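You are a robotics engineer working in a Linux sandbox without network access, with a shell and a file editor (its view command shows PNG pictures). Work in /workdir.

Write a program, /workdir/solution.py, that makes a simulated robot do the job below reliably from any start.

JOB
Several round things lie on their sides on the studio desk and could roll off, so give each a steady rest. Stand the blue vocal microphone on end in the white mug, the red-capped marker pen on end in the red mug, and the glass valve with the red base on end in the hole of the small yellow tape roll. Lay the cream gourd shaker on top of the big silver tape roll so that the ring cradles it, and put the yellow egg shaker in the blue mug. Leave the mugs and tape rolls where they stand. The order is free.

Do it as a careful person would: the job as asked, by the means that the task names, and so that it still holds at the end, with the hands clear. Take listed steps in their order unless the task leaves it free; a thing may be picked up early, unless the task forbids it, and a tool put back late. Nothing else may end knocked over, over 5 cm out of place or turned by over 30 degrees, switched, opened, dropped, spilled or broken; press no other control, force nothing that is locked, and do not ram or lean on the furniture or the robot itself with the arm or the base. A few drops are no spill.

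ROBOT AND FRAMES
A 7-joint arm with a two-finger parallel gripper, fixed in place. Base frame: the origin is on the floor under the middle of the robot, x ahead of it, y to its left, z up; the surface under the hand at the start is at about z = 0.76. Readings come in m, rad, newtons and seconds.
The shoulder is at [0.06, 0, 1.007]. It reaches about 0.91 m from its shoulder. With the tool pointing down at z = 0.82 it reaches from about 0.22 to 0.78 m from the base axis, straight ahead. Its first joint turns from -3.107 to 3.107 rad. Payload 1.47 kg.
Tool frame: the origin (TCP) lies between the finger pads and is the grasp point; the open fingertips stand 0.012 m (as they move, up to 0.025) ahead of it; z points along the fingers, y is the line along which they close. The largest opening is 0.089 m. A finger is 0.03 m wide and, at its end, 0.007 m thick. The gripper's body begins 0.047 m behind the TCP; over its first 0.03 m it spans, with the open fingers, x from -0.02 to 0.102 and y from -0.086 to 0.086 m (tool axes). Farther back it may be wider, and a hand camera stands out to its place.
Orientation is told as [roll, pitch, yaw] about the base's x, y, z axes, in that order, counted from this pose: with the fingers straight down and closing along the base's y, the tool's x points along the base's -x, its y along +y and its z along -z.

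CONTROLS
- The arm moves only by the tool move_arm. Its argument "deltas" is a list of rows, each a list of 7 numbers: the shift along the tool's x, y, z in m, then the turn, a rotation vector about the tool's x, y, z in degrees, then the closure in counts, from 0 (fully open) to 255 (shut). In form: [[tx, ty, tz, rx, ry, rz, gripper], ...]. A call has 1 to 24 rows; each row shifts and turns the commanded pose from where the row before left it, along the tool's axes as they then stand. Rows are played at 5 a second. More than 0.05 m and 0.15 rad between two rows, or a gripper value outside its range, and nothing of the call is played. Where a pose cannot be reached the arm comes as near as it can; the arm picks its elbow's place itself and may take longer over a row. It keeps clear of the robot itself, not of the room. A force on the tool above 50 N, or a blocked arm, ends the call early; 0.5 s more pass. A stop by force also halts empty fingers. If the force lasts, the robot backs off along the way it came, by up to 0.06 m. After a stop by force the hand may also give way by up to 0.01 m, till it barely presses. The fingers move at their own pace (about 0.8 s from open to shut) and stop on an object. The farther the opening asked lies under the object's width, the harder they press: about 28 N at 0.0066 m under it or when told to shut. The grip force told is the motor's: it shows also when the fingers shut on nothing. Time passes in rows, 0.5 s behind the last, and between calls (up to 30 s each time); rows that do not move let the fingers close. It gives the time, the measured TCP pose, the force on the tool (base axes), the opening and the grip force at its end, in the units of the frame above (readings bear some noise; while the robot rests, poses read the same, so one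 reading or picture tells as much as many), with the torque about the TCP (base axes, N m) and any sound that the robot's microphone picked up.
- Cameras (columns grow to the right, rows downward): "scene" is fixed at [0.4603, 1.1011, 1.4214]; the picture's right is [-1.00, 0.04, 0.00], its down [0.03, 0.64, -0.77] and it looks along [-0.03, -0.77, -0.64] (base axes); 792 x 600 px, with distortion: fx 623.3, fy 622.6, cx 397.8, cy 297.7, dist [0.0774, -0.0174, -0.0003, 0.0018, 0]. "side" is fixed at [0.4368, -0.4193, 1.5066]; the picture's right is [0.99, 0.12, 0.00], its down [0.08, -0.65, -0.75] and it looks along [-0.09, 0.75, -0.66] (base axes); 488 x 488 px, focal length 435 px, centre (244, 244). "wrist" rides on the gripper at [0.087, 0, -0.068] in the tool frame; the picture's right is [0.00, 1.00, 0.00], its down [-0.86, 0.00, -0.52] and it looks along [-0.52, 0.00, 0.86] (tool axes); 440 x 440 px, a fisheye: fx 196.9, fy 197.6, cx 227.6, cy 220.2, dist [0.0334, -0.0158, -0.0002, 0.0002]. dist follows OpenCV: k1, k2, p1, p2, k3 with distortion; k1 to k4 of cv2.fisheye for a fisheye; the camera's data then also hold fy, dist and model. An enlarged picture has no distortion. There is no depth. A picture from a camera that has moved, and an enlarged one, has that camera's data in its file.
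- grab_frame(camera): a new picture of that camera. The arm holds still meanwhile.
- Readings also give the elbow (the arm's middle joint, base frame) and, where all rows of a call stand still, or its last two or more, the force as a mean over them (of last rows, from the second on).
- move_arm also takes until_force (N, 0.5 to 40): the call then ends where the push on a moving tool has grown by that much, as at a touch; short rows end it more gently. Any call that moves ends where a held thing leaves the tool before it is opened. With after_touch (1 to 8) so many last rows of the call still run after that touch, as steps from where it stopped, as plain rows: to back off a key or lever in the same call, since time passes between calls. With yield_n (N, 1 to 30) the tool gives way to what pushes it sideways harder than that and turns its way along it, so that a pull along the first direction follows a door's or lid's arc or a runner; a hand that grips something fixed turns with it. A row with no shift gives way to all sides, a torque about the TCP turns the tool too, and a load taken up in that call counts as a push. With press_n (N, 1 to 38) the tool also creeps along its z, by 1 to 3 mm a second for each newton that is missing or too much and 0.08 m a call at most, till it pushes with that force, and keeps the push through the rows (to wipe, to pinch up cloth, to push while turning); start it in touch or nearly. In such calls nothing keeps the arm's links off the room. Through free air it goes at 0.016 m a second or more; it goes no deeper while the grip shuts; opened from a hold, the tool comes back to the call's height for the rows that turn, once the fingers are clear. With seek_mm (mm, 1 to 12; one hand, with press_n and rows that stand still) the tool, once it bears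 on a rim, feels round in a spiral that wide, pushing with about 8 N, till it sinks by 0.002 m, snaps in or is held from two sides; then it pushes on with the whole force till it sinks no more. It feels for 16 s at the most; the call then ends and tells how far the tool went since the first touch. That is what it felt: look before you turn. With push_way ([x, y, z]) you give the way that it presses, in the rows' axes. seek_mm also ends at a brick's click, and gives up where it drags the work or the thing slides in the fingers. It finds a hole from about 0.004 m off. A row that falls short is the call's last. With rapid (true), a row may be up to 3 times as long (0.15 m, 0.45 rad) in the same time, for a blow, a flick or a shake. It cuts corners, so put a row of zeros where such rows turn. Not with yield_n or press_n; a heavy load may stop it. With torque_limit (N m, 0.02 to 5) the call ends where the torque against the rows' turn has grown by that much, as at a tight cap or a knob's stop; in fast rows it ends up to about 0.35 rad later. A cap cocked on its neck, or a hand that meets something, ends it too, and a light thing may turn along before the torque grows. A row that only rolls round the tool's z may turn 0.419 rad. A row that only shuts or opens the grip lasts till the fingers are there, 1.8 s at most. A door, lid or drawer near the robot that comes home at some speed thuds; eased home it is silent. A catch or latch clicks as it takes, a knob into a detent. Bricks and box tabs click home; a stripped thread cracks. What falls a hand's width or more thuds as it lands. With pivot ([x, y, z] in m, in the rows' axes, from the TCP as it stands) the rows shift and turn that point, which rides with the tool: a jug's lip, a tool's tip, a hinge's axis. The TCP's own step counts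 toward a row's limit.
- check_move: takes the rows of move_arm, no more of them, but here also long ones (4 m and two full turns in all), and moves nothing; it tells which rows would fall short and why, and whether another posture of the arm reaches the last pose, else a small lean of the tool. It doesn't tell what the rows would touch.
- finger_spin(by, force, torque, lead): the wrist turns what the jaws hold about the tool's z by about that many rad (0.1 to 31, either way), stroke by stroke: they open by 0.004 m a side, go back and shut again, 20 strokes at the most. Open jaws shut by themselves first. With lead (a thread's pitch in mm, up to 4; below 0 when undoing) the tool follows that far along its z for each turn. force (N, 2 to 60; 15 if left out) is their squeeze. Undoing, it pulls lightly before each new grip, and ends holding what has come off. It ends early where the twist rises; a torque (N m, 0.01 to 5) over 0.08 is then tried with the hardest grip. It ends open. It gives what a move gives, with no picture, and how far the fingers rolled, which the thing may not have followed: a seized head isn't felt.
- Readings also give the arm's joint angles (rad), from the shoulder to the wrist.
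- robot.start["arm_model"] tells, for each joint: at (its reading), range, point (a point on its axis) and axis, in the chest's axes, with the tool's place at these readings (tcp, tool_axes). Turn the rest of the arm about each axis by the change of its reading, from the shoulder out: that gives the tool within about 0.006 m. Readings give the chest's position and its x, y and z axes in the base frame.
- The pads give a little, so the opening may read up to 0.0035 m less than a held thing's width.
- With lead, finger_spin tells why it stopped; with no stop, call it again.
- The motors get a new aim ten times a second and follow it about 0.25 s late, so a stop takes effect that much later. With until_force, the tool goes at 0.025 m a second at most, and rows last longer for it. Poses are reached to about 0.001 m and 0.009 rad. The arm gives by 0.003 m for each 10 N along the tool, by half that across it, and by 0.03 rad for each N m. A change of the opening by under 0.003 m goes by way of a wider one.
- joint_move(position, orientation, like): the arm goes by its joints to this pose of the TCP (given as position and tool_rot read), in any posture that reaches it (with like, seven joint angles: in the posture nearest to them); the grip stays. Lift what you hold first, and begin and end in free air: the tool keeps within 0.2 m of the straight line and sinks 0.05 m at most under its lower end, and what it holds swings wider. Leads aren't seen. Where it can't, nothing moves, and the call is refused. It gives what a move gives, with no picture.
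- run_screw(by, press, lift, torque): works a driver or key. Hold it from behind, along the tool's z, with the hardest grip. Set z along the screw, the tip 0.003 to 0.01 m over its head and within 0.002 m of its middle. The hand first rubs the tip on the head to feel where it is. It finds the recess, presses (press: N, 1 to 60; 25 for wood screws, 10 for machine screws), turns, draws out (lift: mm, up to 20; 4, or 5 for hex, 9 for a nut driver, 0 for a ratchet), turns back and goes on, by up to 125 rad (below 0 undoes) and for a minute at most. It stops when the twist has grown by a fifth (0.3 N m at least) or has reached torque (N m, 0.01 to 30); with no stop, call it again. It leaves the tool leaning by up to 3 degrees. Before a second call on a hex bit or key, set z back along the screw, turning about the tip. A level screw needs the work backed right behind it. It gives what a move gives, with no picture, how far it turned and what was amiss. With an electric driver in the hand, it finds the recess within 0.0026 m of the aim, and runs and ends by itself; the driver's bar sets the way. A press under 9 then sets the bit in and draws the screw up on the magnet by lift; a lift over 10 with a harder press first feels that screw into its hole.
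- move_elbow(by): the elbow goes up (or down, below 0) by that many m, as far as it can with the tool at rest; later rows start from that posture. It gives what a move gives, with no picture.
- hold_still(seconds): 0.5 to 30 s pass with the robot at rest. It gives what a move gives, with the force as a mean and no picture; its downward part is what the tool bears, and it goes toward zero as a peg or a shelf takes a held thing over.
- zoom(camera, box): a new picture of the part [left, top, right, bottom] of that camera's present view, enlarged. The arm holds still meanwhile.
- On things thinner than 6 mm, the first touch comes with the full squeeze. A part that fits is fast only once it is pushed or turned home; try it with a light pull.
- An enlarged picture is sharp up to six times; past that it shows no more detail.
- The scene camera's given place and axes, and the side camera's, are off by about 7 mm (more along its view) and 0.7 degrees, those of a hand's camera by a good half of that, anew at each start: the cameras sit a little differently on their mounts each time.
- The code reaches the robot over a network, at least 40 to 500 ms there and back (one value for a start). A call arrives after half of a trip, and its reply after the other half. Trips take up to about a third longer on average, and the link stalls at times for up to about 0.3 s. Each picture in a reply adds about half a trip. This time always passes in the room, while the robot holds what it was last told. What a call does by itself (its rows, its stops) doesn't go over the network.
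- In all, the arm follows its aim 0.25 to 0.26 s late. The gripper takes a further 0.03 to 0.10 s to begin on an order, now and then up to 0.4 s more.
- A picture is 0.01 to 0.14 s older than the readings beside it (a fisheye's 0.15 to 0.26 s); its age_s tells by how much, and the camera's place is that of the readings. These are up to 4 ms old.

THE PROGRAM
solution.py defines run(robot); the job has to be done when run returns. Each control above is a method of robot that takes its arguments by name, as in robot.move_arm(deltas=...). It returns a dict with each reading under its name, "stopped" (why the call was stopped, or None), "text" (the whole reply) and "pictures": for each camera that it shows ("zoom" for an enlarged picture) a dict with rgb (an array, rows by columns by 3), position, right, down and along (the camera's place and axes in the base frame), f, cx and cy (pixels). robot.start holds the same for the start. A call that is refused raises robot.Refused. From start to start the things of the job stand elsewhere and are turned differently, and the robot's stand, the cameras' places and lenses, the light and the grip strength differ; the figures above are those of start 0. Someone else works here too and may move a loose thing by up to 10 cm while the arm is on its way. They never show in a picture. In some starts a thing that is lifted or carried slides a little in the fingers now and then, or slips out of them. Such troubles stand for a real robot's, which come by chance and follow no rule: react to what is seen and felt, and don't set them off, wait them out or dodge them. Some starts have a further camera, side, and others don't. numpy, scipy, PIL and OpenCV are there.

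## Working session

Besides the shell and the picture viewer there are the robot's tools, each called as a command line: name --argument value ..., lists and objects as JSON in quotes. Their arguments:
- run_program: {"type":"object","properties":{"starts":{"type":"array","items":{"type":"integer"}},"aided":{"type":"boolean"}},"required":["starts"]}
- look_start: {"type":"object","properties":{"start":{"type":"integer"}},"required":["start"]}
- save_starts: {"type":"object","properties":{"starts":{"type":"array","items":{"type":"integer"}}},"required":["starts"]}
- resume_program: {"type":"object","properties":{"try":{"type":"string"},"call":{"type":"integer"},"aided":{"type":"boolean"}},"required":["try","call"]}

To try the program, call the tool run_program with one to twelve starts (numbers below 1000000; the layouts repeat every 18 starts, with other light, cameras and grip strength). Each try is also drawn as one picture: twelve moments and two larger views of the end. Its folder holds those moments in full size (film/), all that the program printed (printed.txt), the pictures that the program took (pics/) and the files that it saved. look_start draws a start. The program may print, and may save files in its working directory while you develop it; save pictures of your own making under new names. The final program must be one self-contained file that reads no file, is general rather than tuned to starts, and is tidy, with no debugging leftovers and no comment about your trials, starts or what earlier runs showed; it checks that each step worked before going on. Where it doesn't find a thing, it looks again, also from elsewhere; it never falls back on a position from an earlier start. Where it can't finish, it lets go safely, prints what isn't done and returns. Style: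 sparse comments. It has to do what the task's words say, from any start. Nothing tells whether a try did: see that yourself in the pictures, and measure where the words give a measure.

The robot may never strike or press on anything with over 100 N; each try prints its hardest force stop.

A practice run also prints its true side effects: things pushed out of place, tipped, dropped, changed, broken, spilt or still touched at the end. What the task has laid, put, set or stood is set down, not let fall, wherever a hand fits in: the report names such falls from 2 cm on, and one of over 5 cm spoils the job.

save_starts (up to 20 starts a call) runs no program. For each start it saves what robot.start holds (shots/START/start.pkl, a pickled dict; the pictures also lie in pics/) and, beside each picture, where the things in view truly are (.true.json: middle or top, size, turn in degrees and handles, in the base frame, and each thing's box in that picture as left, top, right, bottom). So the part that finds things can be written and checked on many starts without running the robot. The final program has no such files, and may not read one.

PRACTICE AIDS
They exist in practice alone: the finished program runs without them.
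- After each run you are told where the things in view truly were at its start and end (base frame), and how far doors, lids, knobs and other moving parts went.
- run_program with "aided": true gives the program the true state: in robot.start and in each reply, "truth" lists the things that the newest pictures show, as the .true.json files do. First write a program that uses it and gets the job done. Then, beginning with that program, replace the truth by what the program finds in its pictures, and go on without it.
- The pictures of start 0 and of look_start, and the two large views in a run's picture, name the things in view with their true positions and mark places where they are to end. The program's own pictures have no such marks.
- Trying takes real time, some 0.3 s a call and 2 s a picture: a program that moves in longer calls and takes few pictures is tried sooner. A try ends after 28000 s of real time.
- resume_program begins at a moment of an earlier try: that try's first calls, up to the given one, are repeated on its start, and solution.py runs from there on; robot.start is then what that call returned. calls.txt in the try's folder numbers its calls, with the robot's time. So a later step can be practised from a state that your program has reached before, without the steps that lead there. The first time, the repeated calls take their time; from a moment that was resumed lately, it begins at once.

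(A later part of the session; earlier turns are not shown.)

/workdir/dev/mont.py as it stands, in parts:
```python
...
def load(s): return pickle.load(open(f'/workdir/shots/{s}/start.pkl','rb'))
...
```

View /workdir/v/a.png

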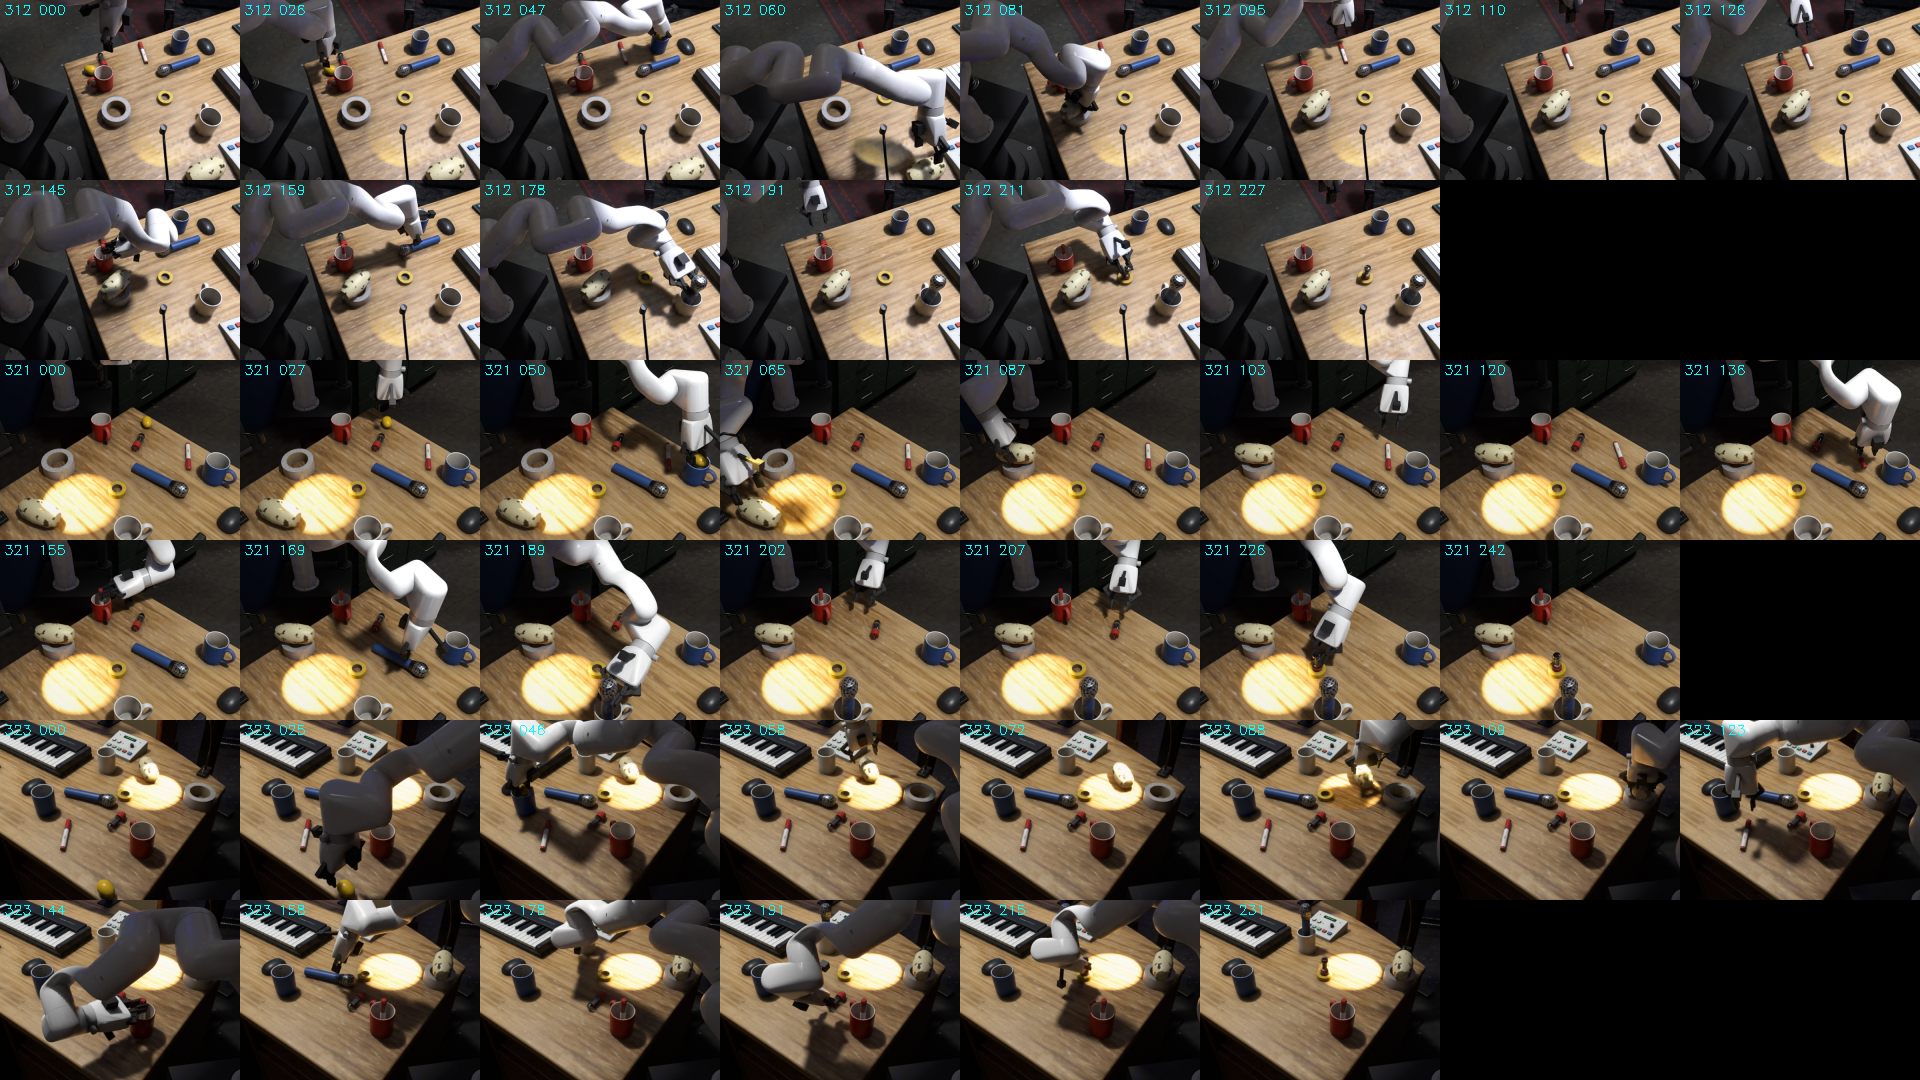

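run_program --starts '[324,325,326,327,328,329]'

```text
start 324: the program ran to its end; ended at 309 s after 194 calls; force stops 0; side effects: none; picture: runs/038_start324/film.png
truly, at the start (base frame, m): gourd shaker middle [0.591, 0.084, 0.795], turned 128.0 degrees; duct tape middle [0.469, 0.249, 0.784], turned 99.0 degrees; egg shaker middle [0.171, 0.395, 0.781], turned -160.0 degrees; mug middle [0.523, 0.704, 0.807], turned 45.0 degrees; marker pen middle [0.428, 0.603, 0.769], turned 135.0 degrees; mug middle [0.264, 0.35, 0.807], turned 45.0 degrees; vocal microphone middle [0.549, 0.54, 0.784], turned -35.0 degrees; mug middle [0.773, 0.392, 0.807], turned -83.0 degrees; amplifier valve middle [0.342, 0.53, 0.775], turned 99.0 degrees; insulating tape middle [0.551, 0.369, 0.769], turned -34.0 degrees; right gooseneck lamp switch middle [0.668, -0.01, 0.789], turned to 38.0 degrees (shut 0.0, open 38.0)
truly, at the end (base frame, m): gourd shaker middle [0.473, 0.246, 0.841], turned 144.0 degrees; duct tape middle [0.469, 0.249, 0.784], turned 99.0 degrees; egg shaker middle [0.508, 0.697, 0.792], turned 133.0 degrees; mug middle [0.522, 0.702, 0.807], turned 46.0 degrees; marker pen middle [0.251, 0.337, 0.834], turned -161.0 degrees; mug middle [0.264, 0.35, 0.807], turned 45.0 degrees; vocal microphone middle [0.767, 0.411, 0.872], turned 78.0 degrees; mug middle [0.773, 0.393, 0.807], turned -83.0 degrees; amplifier valve middle [0.55, 0.369, 0.807], turned 48.0 degrees; insulating tape middle [0.551, 0.369, 0.769], turned -34.0 degrees
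truly, parts that move: right gooseneck lamp switch turns from 0 (shut) to 38 (open) degrees: 38 at the start, 38 to 38 on the way, 38 at the end; desk writing board slides from 0 (shut) to 320 (open) mm: 0 at the start, 0 to 0 on the way, 0 at the end; keyboard c six key turns from 0 (shut) to 2 (open) degrees: -0 at the start, -0 to -0 on the way, -0 at the end; transport remote save button slides from 0 (shut) to 4 (open) mm: -0 at the start, -0 to -0 on the way, -0 at the end; keyboard b five key turns from 0 (shut) to 2 (open) degrees: -0 at the start, -0 to -0 on the way, -0 at the end; transport remote record button slides from 0 (shut) to 4 (open) mm: -0 at the start, -0 to -0 on the way, -0 at the end; transport remote tempo knob turns from 0 (shut) to 270 (open) degrees: 180 at the start, 180 to 180 on the way, 180 at the end; transport remote play button slides from 0 (shut) to 4 (open) mm: -0 at the start, -0 to -0 on the way, -0 at the end
All five things are at rest.

start 325: the program ran to its end; ended at 265 s after 182 calls; force stops 0; side effects: none; picture: runs/038_start325/film.png
truly, at the start (base frame, m): gourd shaker middle [0.829, 0.068, 0.795], turned 115.0 degrees; duct tape middle [0.515, 0.04, 0.784], turned 134.0 degrees; egg shaker middle [0.307, 0.34, 0.781], turned -97.0 degrees; mug middle [0.549, 0.608, 0.807], turned 45.0 degrees; marker pen middle [0.322, 0.463, 0.769], turned -21.0 degrees; mug middle [0.364, 0.19, 0.807], turned 21.0 degrees; vocal microphone middle [0.573, 0.421, 0.784], turned -128.0 degrees; mug middle [0.765, 0.305, 0.807], turned 20.0 degrees; amplifier valve middle [0.423, 0.321, 0.775], turned 126.0 degrees; insulating tape middle [0.593, 0.256, 0.769], turned -135.0 degrees
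truly, at the end (base frame, m): gourd shaker middle [0.518, 0.041, 0.843], turned 108.0 degrees; duct tape middle [0.515, 0.04, 0.784], turned 134.0 degrees; egg shaker middle [0.533, 0.594, 0.788], turned -155.0 degrees; mug middle [0.547, 0.607, 0.807], turned 46.0 degrees; marker pen middle [0.344, 0.181, 0.834], turned -105.0 degrees; mug middle [0.364, 0.19, 0.807], turned 21.0 degrees; vocal microphone middle [0.746, 0.298, 0.872], turned 50.0 degrees; mug middle [0.765, 0.305, 0.807], turned 20.0 degrees; amplifier valve middle [0.594, 0.257, 0.807], turned 30.0 degrees; insulating tape middle [0.593, 0.256, 0.769], turned -135.0 degrees
truly, parts that move: transport remote save button slides from 0 (shut) to 4 (open) mm: -0 at the start, -0 to -0 on the way, -0 at the end; keyboard c six key turns from 0 (shut) to 2 (open) degrees: -0 at the start, -0 to -0 on the way, -0 at the end; transport remote record button slides from 0 (shut) to 4 (open) mm: -0 at the start, -0 to -0 on the way, -0 at the end; keyboard b five key turns from 0 (shut) to 2 (open) degrees: -0 at the start, -0 to -0 on the way, -0 at the end; transport remote play button slides from 0 (shut) to 4 (open) mm: -0 at the start, -0 to -0 on the way, -0 at the end; transport remote tempo knob turns from 0 (shut) to 270 (open) degrees: 180 at the start, 180 to 180 on the way, 180 at the end; right gooseneck lamp switch turns from 0 (shut) to 38 (open) degrees: 38 at the start, 38 to 38 on the way, 38 at the end; transport remote stop button slides from 0 (shut) to 4 (open) mm: -0 at the start, -0 to -0 on the way, -0 at the end
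All five things are at rest.

start 326: the program ran to its end; ended at 327 s after 193 calls; force stops 0; side effects: none; picture: runs/038_start326/film.png
truly, at the start (base frame, m): gourd shaker middle [0.385, -0.373, 0.795], turned -82.0 degrees; duct tape middle [0.416, -0.181, 0.784], turned -96.0 degrees; egg shaker middle [0.523, 0.133, 0.781], turned -67.0 degrees; mug middle [0.873, 0.17, 0.807], turned 0.0 degrees; marker pen middle [0.741, 0.177, 0.769], turned 135.0 degrees; mug middle [0.432, 0.011, 0.807], turned -156.0 degrees; vocal microphone middle [0.811, 0.023, 0.784], turned -105.0 degrees; mug middle [0.773, -0.241, 0.807], turned 157.0 degrees; amplifier valve middle [0.407, 0.162, 0.775], turned 163.0 degrees; insulating tape middle [0.652, -0.089, 0.769], turned -167.0 degrees
truly, at the end (base frame, m): gourd shaker middle [0.416, -0.18, 0.843], turned -60.0 degrees; duct tape middle [0.416, -0.181, 0.784], turned -96.0 degrees; egg shaker middle [0.855, 0.169, 0.793], turned -79.0 degrees; mug middle [0.873, 0.17, 0.807], turned 0.0 degrees; marker pen middle [0.448, 0.02, 0.834], turned -128.0 degrees; mug middle [0.432, 0.011, 0.807], turned -156.0 degrees; vocal microphone middle [0.788, -0.243, 0.872], turned 30.0 degrees; mug middle [0.773, -0.241, 0.807], turned 157.0 degrees; amplifier valve middle [0.657, -0.088, 0.807], turned 12.0 degrees; insulating tape middle [0.656, -0.088, 0.769], turned -167.0 degrees
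truly, parts that move: transport remote save button slides from 0 (shut) to 4 (open) mm: -0 at the start, -0 to -0 on the way, -0 at the end; transport remote record button slides from 0 (shut) to 4 (open) mm: -0 at the start, -0 to -0 on the way, -0 at the end; transport remote tempo knob turns from 0 (shut) to 270 (open) degrees: 180 at the start, 180 to 180 on the way, 180 at the end; transport remote play button slides from 0 (shut) to 4 (open) mm: -0 at the start, -0 to -0 on the way, -0 at the end; keyboard c six key turns from 0 (shut) to 2 (open) degrees: -0 at the start, -0 to -0 on the way, -0 at the end; transport remote stop button slides from 0 (shut) to 4 (open) mm: -0 at the start, -0 to -0 on the way, -0 at the end; keyboard b five key turns from 0 (shut) to 2 (open) degrees: -0 at the start, -0 to -0 on the way, -0 at the end; keyboard a five key turns from 0 (shut) to 2 (open) degrees: -0 at the start, -0 to -0 on the way, -0 at the end
All five things are at rest.

start 327: the program ran to its end; ended at 427 s after 286 calls; force stops 0; side effects: none; picture: runs/038_start327/film.png
truly, at the start (base frame, m): gourd shaker middle [0.781, 0.052, 0.795], turned -49.0 degrees; duct tape middle [0.427, 0.079, 0.784], turned 14.0 degrees; egg shaker middle [0.196, 0.316, 0.781], turned -39.0 degrees; mug middle [0.478, 0.592, 0.807], turned -49.0 degrees; marker pen middle [0.414, 0.516, 0.769], turned 106.0 degrees; mug middle [0.326, 0.173, 0.807], turned 46.0 degrees; vocal microphone middle [0.616, 0.458, 0.784], turned -25.0 degrees; mug middle [0.742, 0.24, 0.807], turned 42.0 degrees; amplifier valve middle [0.39, 0.361, 0.775], turned 86.0 degrees; insulating tape middle [0.573, 0.275, 0.769], turned -135.0 degrees
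truly, at the end (base frame, m): gourd shaker middle [0.426, 0.077, 0.843], turned -72.0 degrees; duct tape middle [0.427, 0.078, 0.784], turned 14.0 degrees; egg shaker middle [0.47, 0.609, 0.788], turned -33.0 degrees; mug middle [0.478, 0.593, 0.807], turned -49.0 degrees; marker pen middle [0.315, 0.159, 0.834], turned -111.0 degrees; mug middle [0.326, 0.173, 0.807], turned 46.0 degrees; vocal microphone middle [0.725, 0.228, 0.872], turned 38.0 degrees; mug middle [0.742, 0.24, 0.807], turned 42.0 degrees; amplifier valve middle [0.574, 0.273, 0.807], turned 23.0 degrees; insulating tape middle [0.573, 0.275, 0.769], turned -135.0 degrees
truly, parts that move: keyboard c six key turns from 0 (shut) to 2 (open) degrees: -0 at the start, -0 to -0 on the way, -0 at the end; transport remote save button slides from 0 (shut) to 4 (open) mm: -0 at the start, -0 to -0 on the way, -0 at the end; keyboard b five key turns from 0 (shut) to 2 (open) degrees: -0 at the start, -0 to -0 on the way, -0 at the end; transport remote record button slides from 0 (shut) to 4 (open) mm: -0 at the start, -0 to -0 on the way, -0 at the end; keyboard a sharp five key turns from 0 (shut) to 2 (open) degrees: -0 at the start, -0 to -0 on the way, -0 at the end; transport remote tempo knob turns from 0 (shut) to 270 (open) degrees: 180 at the start, 180 to 180 on the way, 180 at the end; right gooseneck lamp switch turns from 0 (shut) to 38 (open) degrees: 38 at the start, 38 to 38 on the way, 38 at the end; transport remote play button slides from 0 (shut) to 4 (open) mm: -0 at the start, -0 to -0 on the way, -0 at the end
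Trouble: the gourd does not go into the silver roll
All five things are at rest.

start 328: the program ran to its end; ended at 318 s after 232 calls; force stops 0; side effects: none; picture: runs/038_start328/film.png
truly, at the start (base frame, m): gourd shaker middle [0.779, -0.021, 0.795], turned 88.0 degrees; duct tape middle [0.609, 0.047, 0.784], turned 67.0 degrees; egg shaker middle [0.42, 0.194, 0.781], turned -29.0 degrees; mug middle [0.33, 0.396, 0.807], turned 90.0 degrees; marker pen middle [0.273, 0.23, 0.769], turned 91.0 degrees; mug middle [0.452, -0.11, 0.807], turned -172.0 degrees; vocal microphone middle [0.526, 0.312, 0.784], turned -113.0 degrees; mug middle [0.745, 0.345, 0.807], turned -43.0 degrees; amplifier valve middle [0.451, 0.063, 0.775], turned -157.0 degrees; insulating tape middle [0.61, 0.178, 0.769], turned -90.0 degrees
truly, at the end (base frame, m): gourd shaker middle [0.61, 0.051, 0.842], turned 95.0 degrees; duct tape middle [0.609, 0.047, 0.784], turned 67.0 degrees; egg shaker middle [0.331, 0.379, 0.788], turned 1.0 degrees; mug middle [0.33, 0.397, 0.807], turned 93.0 degrees; marker pen middle [0.469, -0.109, 0.834], turned -75.0 degrees; mug middle [0.452, -0.11, 0.807], turned -172.0 degrees; vocal microphone middle [0.729, 0.353, 0.872], turned 165.0 degrees; mug middle [0.745, 0.345, 0.807], turned -43.0 degrees; amplifier valve middle [0.609, 0.177, 0.807], turned 48.0 degrees; insulating tape middle [0.61, 0.178, 0.769], turned -90.0 degrees
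truly, parts that move: keyboard c six key turns from 0 (shut) to 2 (open) degrees: -0 at the start, -0 to -0 on the way, -0 at the end; keyboard b five key turns from 0 (shut) to 2 (open) degrees: -0 at the start, -0 to -0 on the way, -0 at the end; keyboard a five key turns from 0 (shut) to 2 (open) degrees: -0 at the start, -0 to -0 on the way, -0 at the end; keyboard a sharp five key turns from 0 (shut) to 2 (open) degrees: -0 at the start, -0 to -0 on the way, -0 at the end; keyboard g five key turns from 0 (shut) to 2 (open) degrees: -0 at the start, -0 to -0 on the way, -0 at the end; transport remote save button slides from 0 (shut) to 4 (open) mm: -0 at the start, -0 to -0 on the way, -0 at the end; transport remote record button slides from 0 (shut) to 4 (open) mm: -0 at the start, -0 to -0 on the way, -0 at the end; right gooseneck lamp switch turns from 0 (shut) to 38 (open) degrees: 38 at the start, 38 to 38 on the way, 38 at the end
Trouble: the pen slipped out
All five things are at rest.

start 329: the program ran to its end; ended at 311 s after 199 calls; force stops 0; side effects: none; picture: runs/038_start329/film.png
truly, at the start (base frame, m): gourd shaker middle [0.648, -0.502, 0.795], turned -107.0 degrees; duct tape middle [0.463, -0.317, 0.784], turned 39.0 degrees; egg shaker middle [0.358, 0.125, 0.781], turned -111.0 degrees; mug middle [0.818, -0.022, 0.807], turned 0.0 degrees; marker pen middle [0.58, 0.043, 0.769], turned 144.0 degrees; mug middle [0.373, -0.146, 0.807], turned 24.0 degrees; vocal microphone middle [0.719, -0.159, 0.784], turned 121.0 degrees; mug middle [0.78, -0.38, 0.807], turned -90.0 degrees; amplifier valve middle [0.501, -0.105, 0.775], turned 161.0 degrees; insulating tape middle [0.6, -0.302, 0.769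], turned 180.0 degrees
truly, at the end (base frame, m): gourd shaker middle [0.462, -0.316, 0.842], turned 169.0 degrees; duct tape middle [0.463, -0.317, 0.784], turned 39.0 degrees; egg shaker middle [0.803, -0.027, 0.788], turned -87.0 degrees; mug middle [0.819, -0.024, 0.807], turned -2.0 degrees; marker pen middle [0.355, -0.152, 0.834], turned -116.0 degrees; mug middle [0.373, -0.146, 0.807], turned 24.0 degrees; vocal microphone middle [0.776, -0.361, 0.872], turned 26.0 degrees; mug middle [0.78, -0.38, 0.807], turned -90.0 degrees; amplifier valve middle [0.6, -0.301, 0.807], turned -7.0 degrees; insulating tape middle [0.6, -0.302, 0.769], turned 180.0 degrees
truly, parts that move: right gooseneck lamp switch turns from 0 (shut) to 38 (open) degrees: 38 at the start, 38 to 38 on the way, 38 at the end; transport remote save button slides from 0 (shut) to 4 (open) mm: -0 at the start, -0 to -0 on the way, -0 at the end; transport remote record button slides from 0 (shut) to 4 (open) mm: -0 at the start, -0 to -0 on the way, -0 at the end; transport remote tempo knob turns from 0 (shut) to 270 (open) degrees: 180 at the start, 180 to 180 on the way, 180 at the end; desk writing board slides from 0 (shut) to 320 (open) mm: 0 at the start, 0 to 0 on the way, 0 at the end; transport remote play button slides from 0 (shut) to 4 (open) mm: -0 at the start, -0 to -0 on the way, -0 at the end; keyboard c six key turns from 0 (shut) to 2 (open) degrees: -0 at the start, -0 to -0 on the way, -0 at the end; keyboard b five key turns from 0 (shut) to 2 (open) degrees: -0 at the start, -0 to -0 on the way, -0 at the end
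All five things are at rest.
```

```bash
cd /workdir && sed -n 46,118p runs/038_start327/calls.txt | grep -v "grab_frame\|zoom" | sed 's/ s / /' | tr '\n' ';'; python3 - <<'E'
import cv2,numpy as np,json,glob,os
print()
for f in sorted(glob.glob('runs/038_start327/pics/*_wrist.json')):
    n=int(os.path.basename(f)[:3])
    if not 55<n<135: continue
    d=json.load(open(f))
    C=np.array([d['right'],d['down'],d['along']]).T; T=np.array([[0,1,0],[-.857,0,-.515],[-.515,0,.857]]).T; R=C@T.T
    print(n,np.round(d['position']-R@[.087,0,-.068],4),np.round(R[:,2],2))
fs=[f for f in sorted(glob.glob('runs/038_start327/pics/*.png')) if 66<int(os.path.basename(f)[:3])<100][:6]
ims=[]
for f in fs:
    im=cv2.resize(cv2.imread(f),(280,280),interpolation=cv2.INTER_AREA); cv2.putText(im,os.path.basename(f),(4,16),0,0.5,(255,255,0)); ims.append(im)
cv2.imwrite('v/a.png',np.hstack(ims))
E
```

```text
46 90.0 joint_move;47 91.9 joint_move;48 93.2 hold_still;51 96.7 move_arm;52 97.6 move_arm;53 101.4 move_arm;54 103.3 move_arm;55 104.7 move_arm;56 106.3 joint_move;57 108.1 joint_move;58 109.1 move_arm;59 110.4 hold_still;64 114.5 hold_still;67 116.8 move_arm;68 118.9 move_arm;69 120.2 move_arm;70 121.5 hold_still;73 124.2 move_arm;74 125.2 move_arm;75 126.5 hold_still;80 130.6 hold_still;83 133.1 move_arm;84 135.2 move_arm;85 136.5 move_arm;86 137.8 hold_still;89 140.5 move_arm;90 141.6 move_arm;91 142.9 hold_still;96 147.3 hold_still;99 149.7 move_arm;100 151.8 move_arm;101 153.0 move_arm;102 154.3 hold_still;105 157.1 move_arm;106 158.9 hold_still;107 160.5 joint_move;108 162.1 joint_move;109 163.1 move_arm;110 164.1 move_arm;111 165.3 hold_still;115 168.9 move_arm;116 171.3 move_arm;117 174.2 move_arm;118 175.5 move_arm;
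61 [0.7456 0.1013 0.8481] [ 0.35 -0.56 -0.76]
74 [0.4328 0.0895 0.8772] [-0.41 -0.51 -0.76]
79 [0.4328 0.0896 0.8772] [-0.41 -0.51 -0.76]
86 [0.4336 0.0893 0.8559] [-0.41 -0.51 -0.76]
91 [0.4332 0.0894 0.8765] [-0.41 -0.5  -0.76]
96 [0.4332 0.0894 0.8765] [-0.41 -0.5  -0.76]
103 [0.4326 0.0907 0.8556] [-0.41 -0.51 -0.76]
108 [0.4332 0.0897 0.8772] [-0.41 -0.51 -0.76]
113 [0.4332 0.0897 0.8772] [-0.41 -0.51 -0.76]
120 [0.4325 0.0908 0.8553] [-0.41 -0.51 -0.76]
130 [0.5804 0.1184 0.846 ] [ 0.4  -0.52 -0.76]
```

View /workdir/v/a.png

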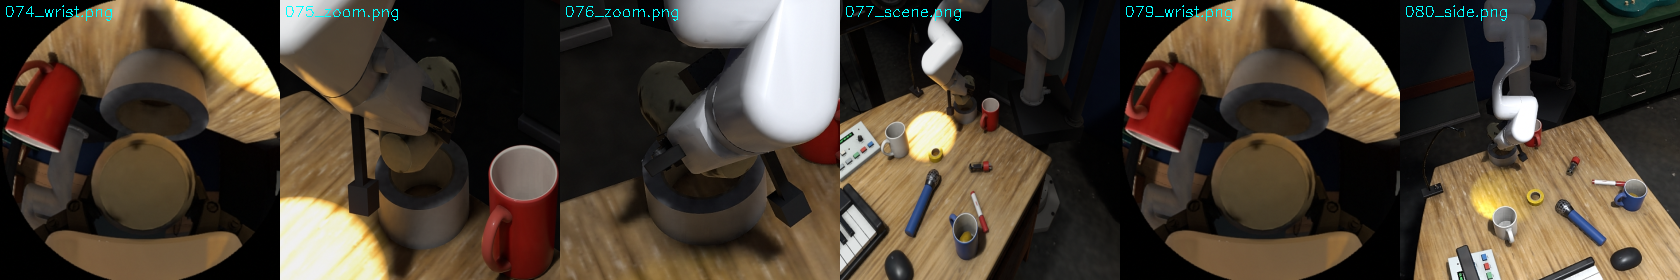

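```bash
cd /workdir && md5sum solution.py runs/037_start312/solution.py runs/038_start329/solution.py && grep -c "open(\|harness\|truth" solution.py; grep -H Trouble runs/03[78]_*/printed.txt
```

```text
00d28862c721223c48049e71df487acc  solution.py
00d28862c721223c48049e71df487acc  runs/037_start312/solution.py
00d28862c721223c48049e71df487acc  runs/038_start329/solution.py
0
runs/037_start312/printed.txt:Trouble: the fingers missed the pen
runs/037_start321/printed.txt:Trouble: the held thing left the tool; the commanded pose is now the measured one
runs/037_start323/printed.txt:Trouble: the way to the gourd is blocked
runs/038_start327/printed.txt:Trouble: the gourd does not go into the silver roll
runs/038_start328/printed.txt:Trouble: the pen slipped out
```

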